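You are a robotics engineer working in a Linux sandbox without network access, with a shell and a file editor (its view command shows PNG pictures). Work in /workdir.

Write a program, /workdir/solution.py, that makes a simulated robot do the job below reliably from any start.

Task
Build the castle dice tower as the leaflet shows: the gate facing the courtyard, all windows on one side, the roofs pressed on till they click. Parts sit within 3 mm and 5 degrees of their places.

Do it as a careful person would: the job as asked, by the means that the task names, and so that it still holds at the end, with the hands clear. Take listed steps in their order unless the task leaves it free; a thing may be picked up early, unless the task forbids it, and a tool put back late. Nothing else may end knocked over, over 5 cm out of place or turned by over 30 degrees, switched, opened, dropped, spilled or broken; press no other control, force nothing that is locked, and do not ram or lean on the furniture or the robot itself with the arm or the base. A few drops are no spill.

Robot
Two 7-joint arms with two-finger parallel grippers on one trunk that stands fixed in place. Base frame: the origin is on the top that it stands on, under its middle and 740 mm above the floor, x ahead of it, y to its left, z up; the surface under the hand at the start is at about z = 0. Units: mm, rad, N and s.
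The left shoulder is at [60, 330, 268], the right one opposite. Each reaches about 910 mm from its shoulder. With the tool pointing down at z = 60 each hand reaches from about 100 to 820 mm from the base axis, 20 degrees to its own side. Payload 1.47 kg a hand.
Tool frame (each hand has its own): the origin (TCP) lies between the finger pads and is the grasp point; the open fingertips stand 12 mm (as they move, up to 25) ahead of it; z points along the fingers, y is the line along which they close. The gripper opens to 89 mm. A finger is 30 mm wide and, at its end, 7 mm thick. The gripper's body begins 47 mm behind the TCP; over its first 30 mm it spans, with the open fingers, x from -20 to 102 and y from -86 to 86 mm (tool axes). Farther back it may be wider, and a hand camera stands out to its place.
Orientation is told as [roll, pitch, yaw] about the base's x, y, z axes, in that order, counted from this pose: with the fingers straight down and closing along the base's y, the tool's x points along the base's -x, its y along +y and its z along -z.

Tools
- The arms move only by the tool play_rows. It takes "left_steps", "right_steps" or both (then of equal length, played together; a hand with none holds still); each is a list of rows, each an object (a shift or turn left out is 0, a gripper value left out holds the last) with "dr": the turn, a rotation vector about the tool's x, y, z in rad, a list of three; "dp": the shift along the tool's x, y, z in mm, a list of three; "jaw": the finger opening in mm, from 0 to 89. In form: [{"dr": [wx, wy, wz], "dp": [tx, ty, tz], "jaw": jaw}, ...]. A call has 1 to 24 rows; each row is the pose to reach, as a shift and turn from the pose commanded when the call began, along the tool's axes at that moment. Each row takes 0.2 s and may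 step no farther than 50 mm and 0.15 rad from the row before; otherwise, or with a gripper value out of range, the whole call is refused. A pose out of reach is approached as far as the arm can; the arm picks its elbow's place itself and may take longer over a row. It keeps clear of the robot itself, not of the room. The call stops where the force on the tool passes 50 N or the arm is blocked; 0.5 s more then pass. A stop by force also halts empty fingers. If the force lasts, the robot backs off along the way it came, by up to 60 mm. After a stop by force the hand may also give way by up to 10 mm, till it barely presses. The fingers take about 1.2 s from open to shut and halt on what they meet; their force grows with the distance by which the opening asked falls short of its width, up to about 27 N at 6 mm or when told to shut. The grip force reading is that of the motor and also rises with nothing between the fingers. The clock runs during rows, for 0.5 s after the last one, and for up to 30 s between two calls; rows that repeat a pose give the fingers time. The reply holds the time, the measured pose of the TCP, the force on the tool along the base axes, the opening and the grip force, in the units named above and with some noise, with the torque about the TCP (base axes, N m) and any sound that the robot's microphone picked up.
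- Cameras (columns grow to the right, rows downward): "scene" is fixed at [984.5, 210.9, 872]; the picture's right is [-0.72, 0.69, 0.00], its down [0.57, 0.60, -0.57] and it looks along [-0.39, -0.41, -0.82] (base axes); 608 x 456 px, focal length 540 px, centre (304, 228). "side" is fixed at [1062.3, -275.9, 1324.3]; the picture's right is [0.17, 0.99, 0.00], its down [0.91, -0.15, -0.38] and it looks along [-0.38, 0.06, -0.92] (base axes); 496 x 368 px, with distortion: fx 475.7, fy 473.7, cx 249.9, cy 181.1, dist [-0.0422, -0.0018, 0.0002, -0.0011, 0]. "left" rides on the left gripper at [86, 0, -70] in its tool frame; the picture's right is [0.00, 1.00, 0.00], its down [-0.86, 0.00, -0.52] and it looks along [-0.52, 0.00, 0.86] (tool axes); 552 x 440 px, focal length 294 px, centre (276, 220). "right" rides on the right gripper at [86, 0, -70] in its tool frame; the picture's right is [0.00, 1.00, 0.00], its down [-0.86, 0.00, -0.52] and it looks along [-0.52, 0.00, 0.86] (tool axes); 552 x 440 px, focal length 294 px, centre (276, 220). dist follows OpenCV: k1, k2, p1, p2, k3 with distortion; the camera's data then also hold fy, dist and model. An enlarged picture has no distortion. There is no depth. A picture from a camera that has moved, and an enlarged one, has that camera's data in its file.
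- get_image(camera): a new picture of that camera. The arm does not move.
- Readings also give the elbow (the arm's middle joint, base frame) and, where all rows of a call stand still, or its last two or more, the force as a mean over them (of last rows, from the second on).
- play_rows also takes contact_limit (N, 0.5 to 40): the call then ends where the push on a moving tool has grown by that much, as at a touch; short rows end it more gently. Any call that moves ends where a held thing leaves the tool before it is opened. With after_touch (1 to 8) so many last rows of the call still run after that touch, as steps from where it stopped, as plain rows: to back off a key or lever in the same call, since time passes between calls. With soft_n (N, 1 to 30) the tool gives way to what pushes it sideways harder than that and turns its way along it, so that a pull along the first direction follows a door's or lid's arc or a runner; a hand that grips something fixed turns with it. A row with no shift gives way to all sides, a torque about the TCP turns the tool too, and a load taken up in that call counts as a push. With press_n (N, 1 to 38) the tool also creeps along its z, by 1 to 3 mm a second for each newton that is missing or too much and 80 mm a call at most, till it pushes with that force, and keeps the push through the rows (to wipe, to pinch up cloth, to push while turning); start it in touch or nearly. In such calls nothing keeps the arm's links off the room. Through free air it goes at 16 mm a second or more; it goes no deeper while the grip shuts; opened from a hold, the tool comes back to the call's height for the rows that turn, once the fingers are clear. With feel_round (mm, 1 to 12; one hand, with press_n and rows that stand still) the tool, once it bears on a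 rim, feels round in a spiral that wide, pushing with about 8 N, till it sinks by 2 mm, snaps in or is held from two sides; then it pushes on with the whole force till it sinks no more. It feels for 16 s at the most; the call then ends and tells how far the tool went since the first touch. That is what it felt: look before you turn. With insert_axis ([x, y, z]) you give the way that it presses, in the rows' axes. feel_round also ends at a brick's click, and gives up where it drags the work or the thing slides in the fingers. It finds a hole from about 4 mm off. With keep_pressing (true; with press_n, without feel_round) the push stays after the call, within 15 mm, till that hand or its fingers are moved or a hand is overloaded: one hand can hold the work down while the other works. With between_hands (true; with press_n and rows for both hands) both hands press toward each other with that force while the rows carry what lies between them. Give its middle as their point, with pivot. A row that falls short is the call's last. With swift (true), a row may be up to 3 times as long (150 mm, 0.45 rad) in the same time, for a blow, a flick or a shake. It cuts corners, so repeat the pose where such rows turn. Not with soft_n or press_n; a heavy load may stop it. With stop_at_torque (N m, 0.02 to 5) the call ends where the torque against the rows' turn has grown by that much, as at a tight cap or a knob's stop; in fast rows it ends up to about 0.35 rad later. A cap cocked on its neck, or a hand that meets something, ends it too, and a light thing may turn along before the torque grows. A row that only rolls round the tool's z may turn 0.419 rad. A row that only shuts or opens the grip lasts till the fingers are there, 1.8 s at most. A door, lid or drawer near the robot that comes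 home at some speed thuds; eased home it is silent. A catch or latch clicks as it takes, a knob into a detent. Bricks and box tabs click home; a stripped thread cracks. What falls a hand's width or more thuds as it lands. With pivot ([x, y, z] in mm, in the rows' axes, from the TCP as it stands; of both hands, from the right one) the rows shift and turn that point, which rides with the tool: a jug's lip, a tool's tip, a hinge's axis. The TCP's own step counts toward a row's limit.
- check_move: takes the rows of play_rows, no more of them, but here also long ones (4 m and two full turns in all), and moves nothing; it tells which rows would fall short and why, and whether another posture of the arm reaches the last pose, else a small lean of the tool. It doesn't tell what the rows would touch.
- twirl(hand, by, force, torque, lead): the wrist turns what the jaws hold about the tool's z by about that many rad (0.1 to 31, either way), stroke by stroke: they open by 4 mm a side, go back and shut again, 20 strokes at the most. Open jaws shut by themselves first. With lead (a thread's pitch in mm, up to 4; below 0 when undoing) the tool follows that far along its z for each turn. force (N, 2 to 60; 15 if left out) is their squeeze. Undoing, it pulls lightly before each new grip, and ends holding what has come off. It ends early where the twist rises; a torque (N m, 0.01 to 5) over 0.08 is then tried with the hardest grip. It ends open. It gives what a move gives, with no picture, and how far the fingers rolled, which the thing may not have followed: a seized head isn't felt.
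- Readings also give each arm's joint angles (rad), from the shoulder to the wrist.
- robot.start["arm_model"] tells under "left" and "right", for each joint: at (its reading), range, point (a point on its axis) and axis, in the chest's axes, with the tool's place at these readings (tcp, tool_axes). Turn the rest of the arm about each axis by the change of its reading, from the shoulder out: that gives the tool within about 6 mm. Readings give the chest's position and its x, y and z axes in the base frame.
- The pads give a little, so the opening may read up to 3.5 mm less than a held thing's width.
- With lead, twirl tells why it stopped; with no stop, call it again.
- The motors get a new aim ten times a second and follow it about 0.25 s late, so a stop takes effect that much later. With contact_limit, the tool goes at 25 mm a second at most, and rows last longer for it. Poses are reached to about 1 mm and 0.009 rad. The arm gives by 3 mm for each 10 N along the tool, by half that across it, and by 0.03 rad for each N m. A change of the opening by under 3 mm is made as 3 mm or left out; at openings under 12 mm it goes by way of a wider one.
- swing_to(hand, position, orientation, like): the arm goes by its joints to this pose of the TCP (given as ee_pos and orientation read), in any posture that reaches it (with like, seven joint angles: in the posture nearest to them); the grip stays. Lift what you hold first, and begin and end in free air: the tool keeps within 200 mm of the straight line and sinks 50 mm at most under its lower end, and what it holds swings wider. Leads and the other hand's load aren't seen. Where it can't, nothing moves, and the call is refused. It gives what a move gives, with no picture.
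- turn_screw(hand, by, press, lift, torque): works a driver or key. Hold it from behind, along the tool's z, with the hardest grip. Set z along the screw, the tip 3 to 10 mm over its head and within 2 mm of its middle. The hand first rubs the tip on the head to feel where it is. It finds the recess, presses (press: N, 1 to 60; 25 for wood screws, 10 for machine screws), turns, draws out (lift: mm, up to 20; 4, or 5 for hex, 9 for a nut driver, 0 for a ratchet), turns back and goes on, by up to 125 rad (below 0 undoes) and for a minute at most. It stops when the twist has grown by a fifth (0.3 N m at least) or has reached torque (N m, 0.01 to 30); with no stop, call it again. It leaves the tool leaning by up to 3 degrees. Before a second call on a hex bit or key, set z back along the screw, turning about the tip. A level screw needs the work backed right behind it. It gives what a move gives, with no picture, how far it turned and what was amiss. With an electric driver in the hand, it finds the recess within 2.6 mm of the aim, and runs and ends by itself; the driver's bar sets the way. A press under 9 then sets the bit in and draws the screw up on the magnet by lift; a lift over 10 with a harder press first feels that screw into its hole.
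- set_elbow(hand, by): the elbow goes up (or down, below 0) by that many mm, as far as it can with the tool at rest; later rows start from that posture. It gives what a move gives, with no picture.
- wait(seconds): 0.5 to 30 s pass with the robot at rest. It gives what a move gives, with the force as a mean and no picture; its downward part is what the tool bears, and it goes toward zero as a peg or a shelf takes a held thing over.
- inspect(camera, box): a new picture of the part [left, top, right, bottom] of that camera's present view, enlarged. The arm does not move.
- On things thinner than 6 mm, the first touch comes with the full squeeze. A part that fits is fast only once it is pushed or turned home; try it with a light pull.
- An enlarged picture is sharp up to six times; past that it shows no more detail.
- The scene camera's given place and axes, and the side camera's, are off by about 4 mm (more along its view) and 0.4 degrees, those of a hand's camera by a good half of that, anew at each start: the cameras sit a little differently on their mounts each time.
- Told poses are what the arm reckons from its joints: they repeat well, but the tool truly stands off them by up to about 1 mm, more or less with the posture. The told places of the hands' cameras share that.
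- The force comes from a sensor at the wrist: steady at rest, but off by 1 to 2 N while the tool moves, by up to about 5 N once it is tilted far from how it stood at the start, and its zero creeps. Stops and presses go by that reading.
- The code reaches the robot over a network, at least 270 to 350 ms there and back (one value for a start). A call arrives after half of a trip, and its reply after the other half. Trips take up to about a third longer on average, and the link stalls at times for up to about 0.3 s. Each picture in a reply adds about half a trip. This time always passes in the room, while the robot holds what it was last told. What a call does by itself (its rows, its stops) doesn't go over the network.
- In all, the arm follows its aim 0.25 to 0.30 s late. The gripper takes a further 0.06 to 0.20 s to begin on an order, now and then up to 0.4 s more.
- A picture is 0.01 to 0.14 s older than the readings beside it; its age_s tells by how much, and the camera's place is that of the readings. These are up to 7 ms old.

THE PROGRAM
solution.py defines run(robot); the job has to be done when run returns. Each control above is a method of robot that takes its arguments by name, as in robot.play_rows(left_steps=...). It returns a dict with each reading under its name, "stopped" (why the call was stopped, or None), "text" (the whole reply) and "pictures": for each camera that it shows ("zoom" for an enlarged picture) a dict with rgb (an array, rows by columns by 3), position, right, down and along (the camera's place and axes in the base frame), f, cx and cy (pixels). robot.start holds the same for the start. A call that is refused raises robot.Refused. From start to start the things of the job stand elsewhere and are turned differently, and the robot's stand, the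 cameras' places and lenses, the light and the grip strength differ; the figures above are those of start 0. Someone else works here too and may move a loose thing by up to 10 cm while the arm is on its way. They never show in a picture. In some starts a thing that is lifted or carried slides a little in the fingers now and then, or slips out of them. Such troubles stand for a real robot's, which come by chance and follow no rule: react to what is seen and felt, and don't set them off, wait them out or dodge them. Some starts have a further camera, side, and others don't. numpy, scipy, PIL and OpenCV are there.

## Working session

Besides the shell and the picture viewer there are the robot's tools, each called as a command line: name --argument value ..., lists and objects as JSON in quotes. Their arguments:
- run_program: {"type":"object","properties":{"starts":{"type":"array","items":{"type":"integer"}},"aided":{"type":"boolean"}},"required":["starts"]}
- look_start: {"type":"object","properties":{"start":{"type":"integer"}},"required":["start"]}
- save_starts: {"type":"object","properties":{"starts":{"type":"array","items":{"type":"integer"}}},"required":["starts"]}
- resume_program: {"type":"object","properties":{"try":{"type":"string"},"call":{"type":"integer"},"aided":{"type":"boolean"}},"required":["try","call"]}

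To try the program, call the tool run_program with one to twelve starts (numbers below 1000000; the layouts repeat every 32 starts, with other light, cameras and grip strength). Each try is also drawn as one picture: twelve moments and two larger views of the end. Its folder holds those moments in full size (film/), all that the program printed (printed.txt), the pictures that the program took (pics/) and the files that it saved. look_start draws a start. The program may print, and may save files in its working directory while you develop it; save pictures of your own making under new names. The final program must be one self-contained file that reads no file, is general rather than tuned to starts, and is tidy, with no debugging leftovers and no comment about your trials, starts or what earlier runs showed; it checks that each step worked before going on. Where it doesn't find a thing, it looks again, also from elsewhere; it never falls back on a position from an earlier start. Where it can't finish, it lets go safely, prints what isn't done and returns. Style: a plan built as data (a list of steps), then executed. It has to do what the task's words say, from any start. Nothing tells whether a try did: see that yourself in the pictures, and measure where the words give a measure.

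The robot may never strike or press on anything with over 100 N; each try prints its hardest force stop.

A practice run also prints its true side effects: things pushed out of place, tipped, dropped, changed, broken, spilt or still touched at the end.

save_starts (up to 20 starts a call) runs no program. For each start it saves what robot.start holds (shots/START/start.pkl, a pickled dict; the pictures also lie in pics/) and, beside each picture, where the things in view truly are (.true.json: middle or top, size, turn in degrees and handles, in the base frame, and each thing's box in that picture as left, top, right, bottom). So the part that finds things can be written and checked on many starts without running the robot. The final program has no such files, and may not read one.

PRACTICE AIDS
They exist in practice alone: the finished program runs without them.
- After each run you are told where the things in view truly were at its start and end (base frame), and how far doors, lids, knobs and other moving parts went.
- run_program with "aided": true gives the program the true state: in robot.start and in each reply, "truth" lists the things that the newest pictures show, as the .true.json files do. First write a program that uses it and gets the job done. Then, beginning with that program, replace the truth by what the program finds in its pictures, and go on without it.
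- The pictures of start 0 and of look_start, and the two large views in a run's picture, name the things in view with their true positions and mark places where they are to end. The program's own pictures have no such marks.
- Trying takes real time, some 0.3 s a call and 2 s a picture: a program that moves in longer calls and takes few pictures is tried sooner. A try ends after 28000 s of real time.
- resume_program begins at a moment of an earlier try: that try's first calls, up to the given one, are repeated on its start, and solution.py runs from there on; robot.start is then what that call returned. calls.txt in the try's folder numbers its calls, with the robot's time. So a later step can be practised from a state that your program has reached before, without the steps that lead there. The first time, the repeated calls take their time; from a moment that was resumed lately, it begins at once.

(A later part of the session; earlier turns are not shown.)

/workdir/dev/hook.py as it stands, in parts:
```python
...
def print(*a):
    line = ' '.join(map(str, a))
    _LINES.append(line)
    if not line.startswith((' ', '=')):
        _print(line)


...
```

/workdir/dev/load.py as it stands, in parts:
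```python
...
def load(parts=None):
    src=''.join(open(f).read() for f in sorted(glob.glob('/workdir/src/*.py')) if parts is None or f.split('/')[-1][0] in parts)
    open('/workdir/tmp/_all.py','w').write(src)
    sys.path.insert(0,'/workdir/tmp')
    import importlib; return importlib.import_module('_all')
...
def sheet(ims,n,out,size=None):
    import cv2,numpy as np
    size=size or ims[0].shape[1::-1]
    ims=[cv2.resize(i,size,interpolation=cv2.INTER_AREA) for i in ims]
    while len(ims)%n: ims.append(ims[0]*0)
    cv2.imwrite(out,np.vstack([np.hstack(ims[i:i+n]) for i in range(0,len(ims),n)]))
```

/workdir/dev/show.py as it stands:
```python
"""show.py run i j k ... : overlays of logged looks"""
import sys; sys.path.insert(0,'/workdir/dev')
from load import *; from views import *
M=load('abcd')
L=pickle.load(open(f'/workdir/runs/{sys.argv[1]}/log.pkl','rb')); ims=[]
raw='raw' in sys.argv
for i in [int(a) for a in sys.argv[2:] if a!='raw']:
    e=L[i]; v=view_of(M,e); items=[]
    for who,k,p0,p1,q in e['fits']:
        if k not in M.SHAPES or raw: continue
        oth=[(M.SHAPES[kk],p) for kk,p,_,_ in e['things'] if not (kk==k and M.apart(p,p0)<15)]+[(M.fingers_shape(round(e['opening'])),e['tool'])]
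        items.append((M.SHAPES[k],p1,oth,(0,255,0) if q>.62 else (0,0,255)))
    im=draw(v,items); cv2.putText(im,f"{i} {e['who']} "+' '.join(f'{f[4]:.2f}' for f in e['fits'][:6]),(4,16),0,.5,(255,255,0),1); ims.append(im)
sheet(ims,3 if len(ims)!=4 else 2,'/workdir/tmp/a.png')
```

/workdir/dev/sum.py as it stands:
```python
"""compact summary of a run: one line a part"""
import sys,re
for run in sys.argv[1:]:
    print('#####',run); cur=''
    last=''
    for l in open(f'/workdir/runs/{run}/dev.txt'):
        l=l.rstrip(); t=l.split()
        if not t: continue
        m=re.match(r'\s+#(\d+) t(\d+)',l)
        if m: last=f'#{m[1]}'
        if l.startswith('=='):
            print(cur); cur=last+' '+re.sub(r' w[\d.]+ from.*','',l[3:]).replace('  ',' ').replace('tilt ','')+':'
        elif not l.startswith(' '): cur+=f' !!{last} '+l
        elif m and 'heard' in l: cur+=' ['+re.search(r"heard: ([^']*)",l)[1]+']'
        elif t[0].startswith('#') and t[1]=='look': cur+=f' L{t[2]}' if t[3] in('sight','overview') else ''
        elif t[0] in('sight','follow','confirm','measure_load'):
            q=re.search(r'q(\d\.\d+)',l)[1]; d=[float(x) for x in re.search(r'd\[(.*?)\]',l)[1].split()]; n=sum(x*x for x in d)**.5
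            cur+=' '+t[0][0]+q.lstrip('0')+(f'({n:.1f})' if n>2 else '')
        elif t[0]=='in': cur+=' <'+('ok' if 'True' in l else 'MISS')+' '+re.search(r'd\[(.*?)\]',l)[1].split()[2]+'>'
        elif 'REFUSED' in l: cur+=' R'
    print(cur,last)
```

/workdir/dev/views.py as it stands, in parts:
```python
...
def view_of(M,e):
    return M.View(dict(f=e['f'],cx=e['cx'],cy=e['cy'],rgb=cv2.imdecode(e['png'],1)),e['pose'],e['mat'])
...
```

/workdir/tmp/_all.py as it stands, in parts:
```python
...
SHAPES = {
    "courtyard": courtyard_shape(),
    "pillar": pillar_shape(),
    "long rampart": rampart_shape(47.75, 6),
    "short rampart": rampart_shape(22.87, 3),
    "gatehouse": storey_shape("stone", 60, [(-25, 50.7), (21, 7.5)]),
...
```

View /workdir/tmp/a.png

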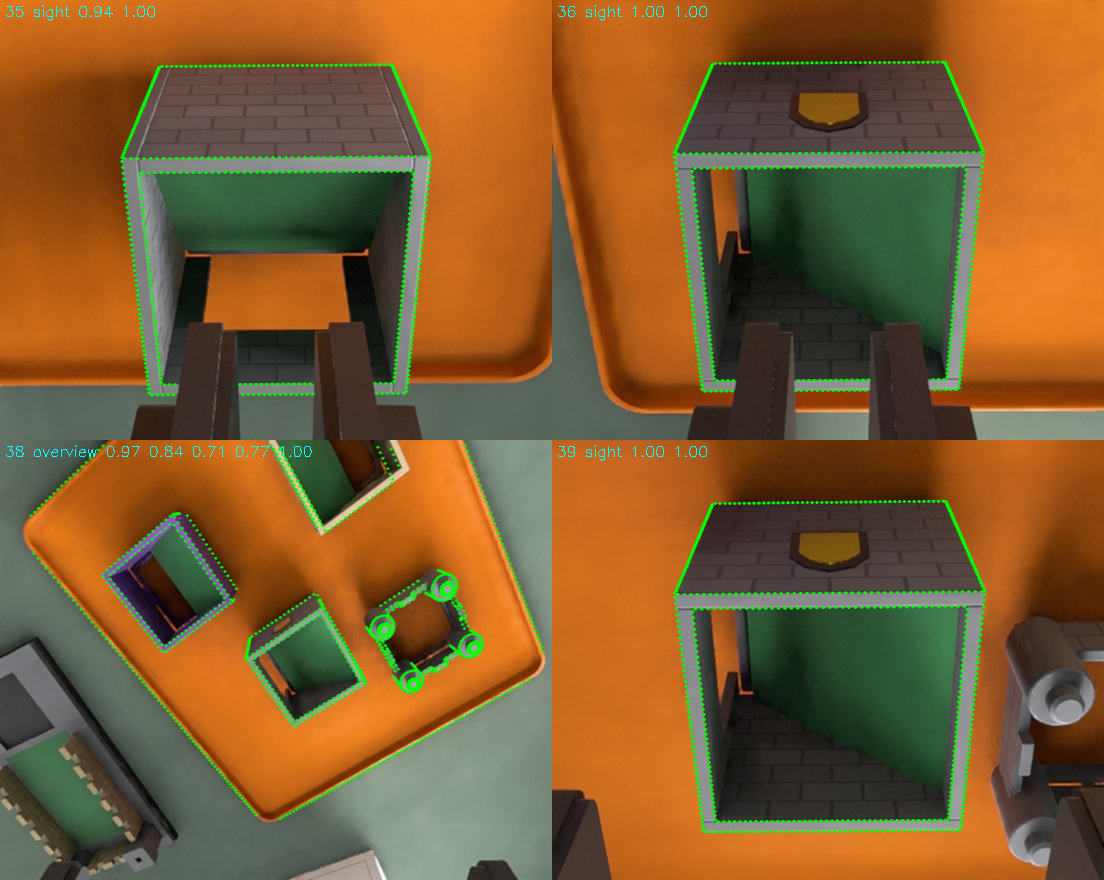

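```bash
cd /workdir && awk '/^== short/,/^== long/' runs/023_start60/dev.txt | cut -c1-175 | sed 's/stopped in row.*/STOP/' | head -120
```

```text
== short rampart  right c0.3 tilt 8>7 w4.5 from [268.5  296.65   3.95] h135.3 l0.0 to [ 397.61 -103.5     7.84] h127.0 l0.1 (0s)
    #67 t166 r play_ jaw<approach n1  p[374.5 -74.4 114.9] F[ 0.1  0.1 -0.1] o16.3  
    #68 t168 r swing move<travel n1  p[270.9 293.9 101.2] F[0.2 0.6 0.2] o16.3  
    #70 look 19 sight
      sight short rampart q0.88 d[-0.53 -0.07  0.14] r[-0.08  0.19  0.04]
      seen short rampart [268.93 296.32   4.09] h135.3 l0.2
    #71 t172 r play_ take<fetch n3  p[269.3 296.   86.3] F[ 0.1  0.2 -0.1] o16.3  
    #72 t176 r play_ take<fetch n12 {'contact_limit': 5} p[270.7 293.8  46.6] F[0.1 0.9 0. ] o16.3  
    #73 t177 r play_ jaw<take n1  p[270.7 293.9  46.7] F[0.2 0.8 0.1] o4.8  
    #74 t179 r play_ fetch<attempt n4  p[270.7 294.3 102.6] F[0.2 0.6 0. ] o4.8  
    #75 t181 r swing move<travel n1  p[ 399.2 -106.4  135.5] F[0.3 0.9 0. ] o4.8  
    #76 t182 r play_ move<travel n3  p[ 399.  -106.1  104.9] F[0.3 0.7 0.1] o4.8  
    #78 look 20 mouth_seen
      measure_load short rampart q0.51 d[-0.38  0.14 -0.03] r[-0.27  0.25  0.15]
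      wide q0.50 d[ 2.57  0.1  -1.79] r[-0.14 -0.37  0.44]
      holds d[-0.38  0.14 -0.03] r[-0.27  0.25  0.15] in tool [ 2.96  0.14 42.62]
      follow courtyard q0.96 d[-0.13 -0.13 -0.1 ] r[-0.   -0.   -0.04]
    #79 t187 r play_ dip_in<build_in n8 {'contact_limit': 4.0} p[ 398.3 -105.8   76.2] F[0.  0.7 0.2] o4.8  
         rel d[-1.63 -2.19 19.88] r[-4.19  2.78 -0.27]
    #80 t189 r play_ aim<dip_in n5 {'contact_limit': 4.0} p[ 397.9 -106.8   63.1] F[0.3 0.6 0.4] o4.8  
         rel d[-1.56 -1.32  6.79] r[-4.25  1.97  0.1 ]
    #81 t191 r play_ dip_in<build_in n18 {'contact_limit': 2.0} p[ 398.1 -106.8   57.2] F[0.4 0.9 0.3] o4.8  STOP
         rel d[-1.68 -1.49  0.89] r[-4.25  1.97  0.1 ]
    #82 t193 r play_ dip_in<build_in n6 {'press_n': 3, 'insert_axis': [0.1, 0.08, 0.99]} p[ 396.8 -106.5   56.9] F[ 0.4 -0.7  4.9] o4.8  
         rel d[-0.57 -0.59  0.59] r[-4.19  1.85  0.21]
    #83 t195 r play_ dip_in<build_in n6 {'press_n': 3, 'insert_axis': [0.1, 0.08, 0.99]} p[ 396.1 -106.8   57.3] F[ 3.  -1.3  2.6] o4.8  
         rel d[-0.66 -0.02  1.  ] r[-4.42  2.2  -0.03]
    #84 t197 r play_ dip_in<build_in n6 {'press_n': 3, 'insert_axis': [0.1, 0.08, 0.99]} p[ 395.6 -106.8   57.3] F[ 2.7 -3.4  4.8] o4.8  
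         rel d[-0.31  0.46  0.99] r[-4.31  2.14 -0.02]
    #85 t199 r play_ dip_in<build_in n6 {'press_n': 3, 'insert_axis': [0.1, 0.08, 0.99]} p[ 392.8 -106.    57.5] F[1.2 0.1 3.5] o4.8  
         rel d[2.15 2.22 1.19] r[-4.31  1.96  0.2 ]
   in short rampart attempt 0 False d[2.15 2.22 1.19] r[-4.31  1.96  0.2 ]
    #86 t202 r play_ build_in<fetch n8  p[ 392.4 -105.2  101.8] F[ 0.2  1.1 -0.2] o4.8  
    #88 look 21 mouth_seen
      measure_load short rampart q0.59 d[0.05 0.16 0.01] r[ 0.1   0.07 -0.09]
      wide q0.47 d[-3.55  0.11  2.07] r[-0.09  1.26  0.07]
      holds d[0.05 0.16 0.01] r[ 0.1   0.07 -0.09] in tool [ 2.92  0.3  42.61]
      follow courtyard q0.97 d[0.02 0.13 0.03] r[-0.   -0.   -0.03]
    #89 t205 r play_ dip_in<build_in n8 {'contact_limit': 4.0} p[ 395.1 -105.    93.9] F[0.3 0.7 0.1] o4.8  STOP
         rel d[ 2.87  2.6  37.51] r[-0.68  0.43  0.1 ]
   in short rampart attempt 1 False d[ 2.87  2.6  37.51] r[-0.68  0.43  0.1 ]
    #90 t208 r play_ build_in<fetch n8  p[ 395.5 -104.5  139.8] F[0.  0.6 0. ] o4.8  
    #92 look 22 mouth_seen
      measure_load short rampart q0.52 d[-0.13 -0.12 -0.01] r[0.05 0.08 0.02]
      wide q0.48 d[ 2.76 -0.03 -1.63] r[ 0.15 -0.95  0.09]
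      holds d[-0.13 -0.12 -0.01] r[0.05 0.08 0.02] in tool [ 3.05  0.18 42.6 ]
      follow courtyard q0.97 d[ 0.22 -0.23  0.07] r[0.   0.   0.07]
    #93 t214 r play_ dip_in<build_in n15 {'contact_limit': 4.0} p[ 398.4 -107.3   76.3] F[ 0.2  0.7 -0.1] o4.8  
         rel d[-1.97 -2.19 19.97] r[-4.89  1.53  0.03]
    #94 t216 r play_ aim<dip_in n5 {'contact_limit': 4.0} p[ 397.5 -106.8   63.1] F[0.3 0.7 0.2] o4.8  
         rel d[-0.86 -0.73  6.69] r[-3.47  1.31  0.03]
    #95 t217 r play_ aim<dip_in n3 {'contact_limit': 4.0} p[ 397.7 -106.9   63.3] F[0.3 0.9 0.4] o4.8  
         rel d[-1.78 -1.52  6.92] r[-4.38  2.29 -0.05]
    #96 t220 r play_ dip_in<build_in n18 {'contact_limit': 2.0} p[ 398.4 -107.    57.5] F[0.4 0.4 0.9] o4.8  STOP
         rel d[-2.28 -2.02  1.12] r[-4.38  2.29 -0.05]
    #97 t222 r play_ dip_in<build_in n6 {'press_n': 3, 'insert_axis': [0.1, 0.08, 0.99]} p[ 396.8 -106.6   57. ] F[1.  0.  2.7] o4.8  
         rel d[-1.   -0.99  0.62] r[-4.38  2.29 -0.05]
    #98 t224 r play_ dip_in<build_in n6 {'press_n': 3, 'insert_axis': [0.1, 0.08, 0.99]} p[ 396.5 -106.7   56.9] F[ 2.4 -0.6  2.8] o4.8  
         rel d[-0.98 -0.73  0.52] r[-4.44  2.4  -0.05]
    #99 t226 r play_ dip_in<build_in n6 {'press_n': 3, 'insert_axis': [0.1, 0.08, 0.99]} p[ 395.6 -106.9   57.2] F[ 3.7 -2.6  3.3] o4.8  
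         rel d[-0.78  0.06  0.81] r[-4.49  2.63 -0.17]
    #100 t228 r play_ dip_in<build_in n6 {'press_n': 3, 'insert_axis': [0.09, 0.09, 0.99]} p[ 392.4 -105.7   57.5] F[ 1.1 -0.2  3.6] o4.8  
         rel d[2.33 1.99 1.11] r[-4.38  2.34  0.07]
   in short rampart attempt 2 False d[2.33 1.99 1.11] r[-4.38  2.34  0.07]
    #101 t230 r play_ build_in<fetch n8  p[ 392.9 -106.   102.1] F[ 0.2  0.3 -0.2] o4.8  
    #103 look 23 mouth_seen
      measure_load short rampart q0.58 d[0.19 0.06 0.02] r[-0.25 -0.11  0.12]
      wide q0.46 d[-1.03  0.04  0.72] r[-0.24  0.31  0.14]
      holds d[0.19 0.06 0.02] r[-0.25 -0.11  0.12] in tool [ 2.86  0.24 42.6 ]
      follow courtyard q0.98 d[-0.06 -0.35  0.05] r[-0.  -0.  -0.2]
    #104 t234 r play_ dip_in<build_in n8 {'contact_limit': 4.0} p[ 394.9 -105.5   94.1] F[ 0.4  0.5 -0.1] o4.8  STOP
         rel d[ 1.57  1.99 37.62] r[-2.01  0.81  0.34]
   in short rampart attempt 3 False d[ 1.57  1.99 37.62] r[-2.01  0.81  0.34]
    #105 t236 r play_ build_in<fetch n8  p[ 394.3 -104.8  139.5] F[ 0.1  0.6 -0.2] o4.8  
fetch: the short rampart does not go into its place
    #106 t238 r swing move<travel n1  p[246.3  47.  101.4] F[-0.6  0.1 -0.3] o4.8  
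    #108 look 24 set_down
      measure_load short rampart q0.40 d[ 3.35 -0.09  0.47] r[ 0.15 -0.61 -0.08]
      wide q0.65 d[ 2.37 -0.19 -4.78] r[-0.21  0.9  -0.21]
      holds d[ 2.37 -0.19 -4.78] r[-0.21  0.9  -0.21] in tool [ 1.16  0.08 47.67]
    #109 t242 r play_ aim<set_down n9 {'contact_limit': 4.0} p[250.6  46.2  66.5] F[-0.2  0.6 -0.2] o4.8  
    #110 t247 r play_ set_down<let_go n23 {'contact_limit': 2} p[251.2  46.5  50.1] F[0.  0.6 0.2] o4.8  STOP
    #111 t249 r play_ jaw<release n1  p[251.2  46.5  50.1] F[ 0.1  0.6 -0.3] o12.0  
    #112 t250 r play_ release<set_down n4  p[251.   45.6 104.7] F[ 0.3  0.5 -0.3] o12.0  
    #113 t252 r swing move<travel n1  p[509.3 -22.5 285. ] F[0.2 0.5 0.1] o12.0  
    #114 t254 r play_ jaw<hover_over n1  p[509.1 -22.1 285.1] F[ 0.1  0.6 -0.2] o88.3  
    #116 look 25 check
      follow courtyard q0.95 d[-0.09  0.72 -0.  ] r[0.   0.   0.01]
      is_gone pillar q0.76 d[ 0.   -0.56 -0.06] r[ 0.02  0.03 -0.38]
      is_gone pillar q0.78 d[-0.76 -0.02  0.21] r[ 0.06 -0.02  1.41]
   snapshot 116
== short rampart  right c0.2 tilt 0>0 w4.5 from [244.56  46.14   4.  ] h180.0 l0.0 to [ 397.55 -103.36    7.87] h-53.2 l0.1 (0s)
    #117 t258 r play_ jaw<approach n1  p[509.  -22.1 285. ] F[0.  0.5 0. ] o16.3  
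    #118 t261 r swing move<travel n1  p[244.2  45.8 100.7] F[-0.2  0.2 -0.1] o16.3  
    #120 look 26 sight
      sight short rampart q0.88 d[-1.79 -0.23  0.03] r[ 0.08 -0.01  0.05]
      seen short rampart [246.35  46.37   4.03] h-179.9 l0.1
    #121 t264 r play_ take<fetch n3  p[246.6  46.4  86.7] F[0.1 0.4 0. ] o16.3  
    #122 t267 r play_ take<fetch n12 {'contact_limit': 5} p[246.4  46.3  46.8] F[0.1 0.2 0.2] o16.3  
    #123 t269 r play_ jaw<take n1  p[246.4  46.4  46.8] F[0.  0.4 0. ] o4.8  
    #124 t270 r play_ fetch<attempt n4  p[246.1  46.5 101.3] F[ 0.2  0.2 -0.2] o4.8  
    #125 t274 r swing move<travel n1  p[ 397.2 -103.5  135.2] F[0.4 0.6 0. ] o4.8  
    #126 t276 r play_ move<travel n3  p[ 397.4 -103.8  106.1] F[ 0.1  0.3 -0.2] o4.8  
    #128 look 27 mouth_seen
      measure_load short rampart q0.54 d[-0.62 -0.22 -0.01] r[ 0.2   0.09 -0.02]
      wide q0.48 d[-3.32 -0.37 -0.02] r[-0.5  13.87 -0.22]
      holds d[-0.62 -0.22 -0.01] r[ 0.2   0.09 -0.02] in tool [ 0.69 -0.22 42.77]
      follow courtyard q0.98 d[-0.06 -0.04 -0.02] r[-0.   -0.   -0.07]
    #129 t280 r play_ dip_in<build_in n9 {'contact_limit': 4.0} p[ 399.8 -102.5   76. ] F[0.  0.1 0. ] o4.8  
         rel d[-1.11 -0.92 19.53] r[-4.23  1.92  0.46]
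    #130 t282 r play_ aim<dip_in n5 {'contact_limit': 4.0} p[ 398.3 -102.7   62.8] F[ 0.3  0.7 -0.1] o4.8  
         rel d[-1.92 -1.86  6.3 ] r[-3.76  2.   -0.06]
    #131 t285 r play_ dip_in<build_in n17 {'contact_limit': 2.0} p[ 398.6 -102.2   57.1] F[0.6 0.9 0.7] o4.8  STOP
         rel d[-2.05 -1.23  0.6 ] r[-3.65  1.88  0.05]
    #132 t287 r play_ dip_in<build_in n6 {'press_n': 3} p[ 399.8 -102.9   51.5] F[ 0.3  1.1 -0.1] o4.8  
         rel d[-0.87 -0.68 -5.  ] r[-3.64  2.   -0.06]
    #133 t290 r play_ dip_in<build_in n10 {'press_n': 4} p[ 397.  -103.    50.9] F[-0.2 -0.3  5.4] o4.8  
         rel d[-1.01 -0.42 -5.73] r[-0.21  0.04  0.  ]
   in short rampart attempt 0 True d[-1.01 -0.42 -5.73] r[-0.21  0.04  0.  ]
    #134 t291 r play_ jaw<release n1  p[ 396.9 -103.1   50.9] F[0.5 0.3 0.3] o12.0  
```

```bash
cd /workdir && cat > tmp/p1.py <<'EOF'
import sys; sys.path.insert(0,'/workdir/dev')
from load import *; from views import *
import glob
out=[]
for f in sorted(glob.glob('/workdir/runs/0[12]*/log.pkl')):
    r=f.split('/')[-2]
    if r[:3]<'017': continue
    L=pickle.load(open(f,'rb'))
    print(r,[i for i,e in enumerate(L) if any(x[0]=='measure_load' and 'pennant' in x[1] for x in e['fits'])])
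EOF
python tmp/p1.py; python dev/sum.py 023_start51 | cut -c1-330 | tail -22
```

```text
017_start33 []
017_start34 [69, 70, 73, 74]
017_start36 []
017_start39 [69, 70, 73, 74]
017_start46 [60, 61]
017_start49 []
017_start57 []
017_start63 [60, 61, 62, 65, 66, 67]
023_start33 []
023_start36 [95, 96, 99, 100, 101]
023_start46 []
023_start51 [66, 67, 68, 69, 70, 71, 72, 76, 78, 80, 82]
023_start57 []
023_start60 [79, 80, 83, 84, 88, 89, 93, 94]
023_start62 [64, 65, 68, 69]
#213 roof right c4.2 20>98: L39 s.88(3.0) m.79 f.88 m.74 f.89 <ok -5.2> f.93 c.94
#238 roof left c4.0 34>82: L43 s.88(4.3) m.76 f.86 m.84 f.93 <MISS -0.18> m.84 f.92 <MISS -0.56> m.83 f.91 <MISS 0.74> m.85 f.92 <ok -4.09> f.91 c.90
#284 roof right c1.1 7>7: !!#287 fetch: the right arm finds no clear way f.91
#289 roof right c1.2 7>7: !!#292 fetch: the right arm finds no clear way f.92
#293 roof right c1.3 7>7: !!#296 fetch: the right arm finds no clear way f.92
#297 roof right c1.3 15>15: L53 s.93(2.4) m.82 f.88(2.4) m.82 f.81 <MISS -0.52> m.83 f.81 <MISS -0.73> m.82 f.83 <MISS -0.83> m.82 f.84 <ok -4.11> f.93 c.94
#340 roof right c0.2 0>0: L60 s.90 m.77 f.81 m.78 f.89 <ok -4.15> f.85 c.94 [snap] [snap] [snap] [snap]
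#395 red pennant RELAY right c0.0 3>0: !!#395 fetch: the right arm finds no clear way f.80
#398 red pennant RELAY right c0.1 3>0: L65 s.73(2.5) m.69 f.83 m.82 f.83 <MISS 0.46> m.58 f.82 <MISS 0.26> m.64 f.82 <MISS 0.17> m.70 f.83 <MISS 0.06> m.68 f.83 <MISS 0.07> m.50 f.83 <ok -13.8> f.79 c.76(2.6)
#453 red pennant left c0.3 0>0: L74 s.69(2.6) s.73(8.8)
#459 red pennant left c0.0 8>0: L75 s.79(4.1) m.70 f.23(4.0) L77 m.72 f.26(2.2) L79 m.76 f.23(2.1) L81 !!#493 fetch: the pillar does not show under the red pennant m.60 f.89 !!#501 check: a pillar has left its seat L85
#505 pillar NO WAY: !!#517 fetch: no grip suited the pillar where it lay f.96 L91
#522 pillar RELAY left c3.1 50>38: L92 s.82 R m.59(2.6)
#542 pillar NO WAY: !!#548 fetch: no grip suited the pillar where it lay f.95 L95
#553 pillar RELAY right c3.6 13>75: L96 s.84 m.73(2.4)
#574 pillar NO WAY: !!#580 fetch: no grip suited the pillar where it lay f.90 L99
#585 pillar NO WAY: !!#593 fetch: no grip suited the pillar where it lay f.89 L101
#598 pillar NO WAY: !!#605 fetch: no grip suited the pillar where it lay f.89 L103
#610 pillar RELAY right c2.5 28>60: L104 s.87 R m.47(2.2)
#629 pillar NO WAY: !!#635 fetch: no grip suited the pillar where it lay f.87 L107
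#640 pillar NO WAY: !!#648 fetch: no grip suited the pillar where it lay f.88 L109
#653 pillar NO WAY: !!#661 fetch: no grip suited the pillar where it lay f.89 !!#666 Not done: fetch pillar, fetch red pennant, fetch yellow pennant #666
```

```bash
cd /workdir && python dev/show.py 023_start51 66 67 68 69 70 71 72 73 74
```

```text
(no output)
```

View /workdir/tmp/a.png

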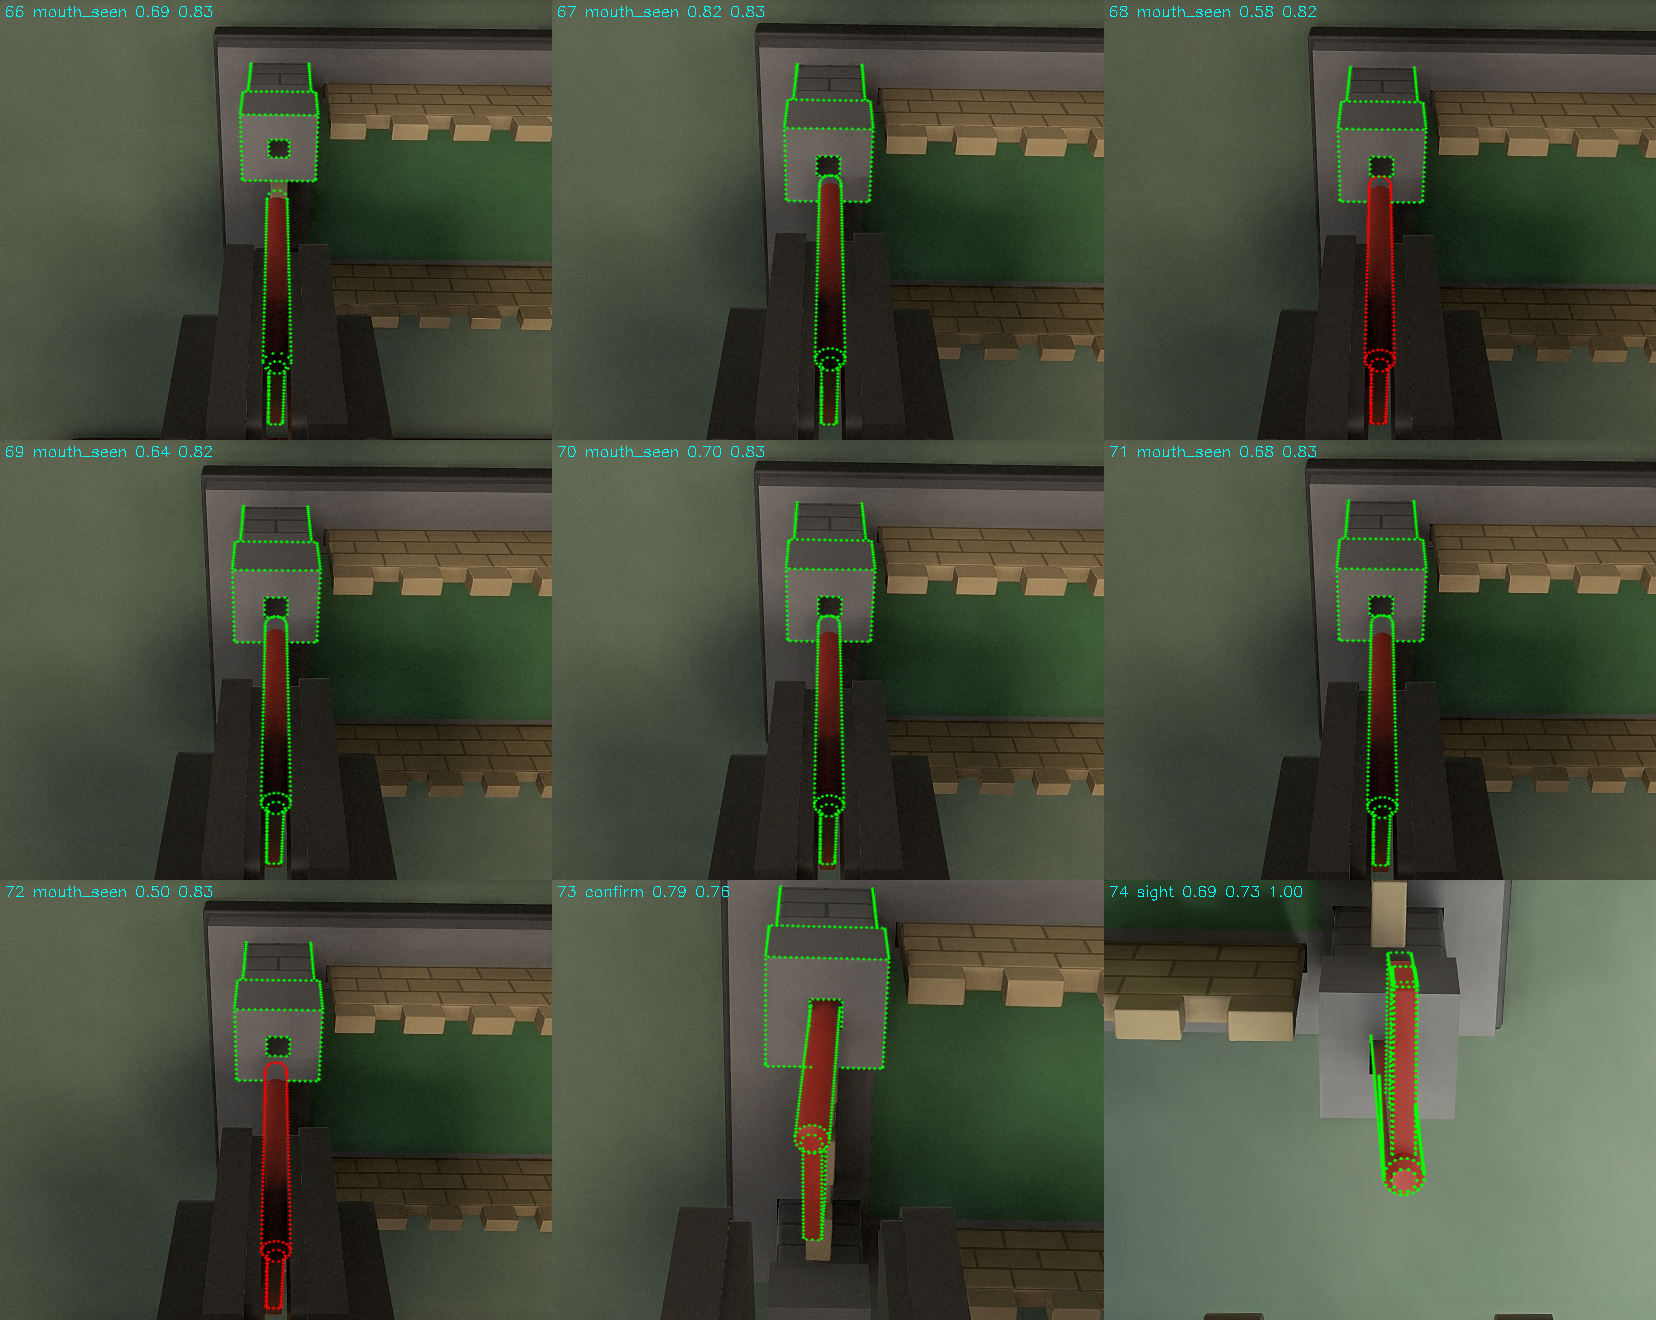

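```bash
cd /workdir && cp -r src tmp/src_023 && cat > tmp/p2.py <<'EOF'
import sys; sys.path.insert(0,'/workdir/dev')
from load import *; from views import *
M=load('abcd')
ims=[]
for r,i in [('023_start51',67),('023_start51',72),('023_start36',99),('023_start36',101),('023_start60',88),('023_start60',94),('017_start34',74),('017_start39',74),('017_start63',66),('023_start62',69),('017_start46',61),('023_start62',65)]:
    e=pickle.load(open(f'/workdir/runs/{r}/log.pkl','rb'))[i]; v=view_of(M,e)
    k=[f[1] for f in e['fits'] if f[0]=='measure_load'][0]
    c=v.colour(M.SHAPES[k].colour)
    im=np.hstack([(255*(v.rgb[...,::-1]/255.)**.7).astype('u1')[:,176:376],np.dstack([(255*c).astype('u1')]*3)[:,176:376]]); ims.append(im)
sheet(ims,4,'/workdir/tmp/a.png')
EOF
python tmp/p2.py
```

```text
(no output)
```

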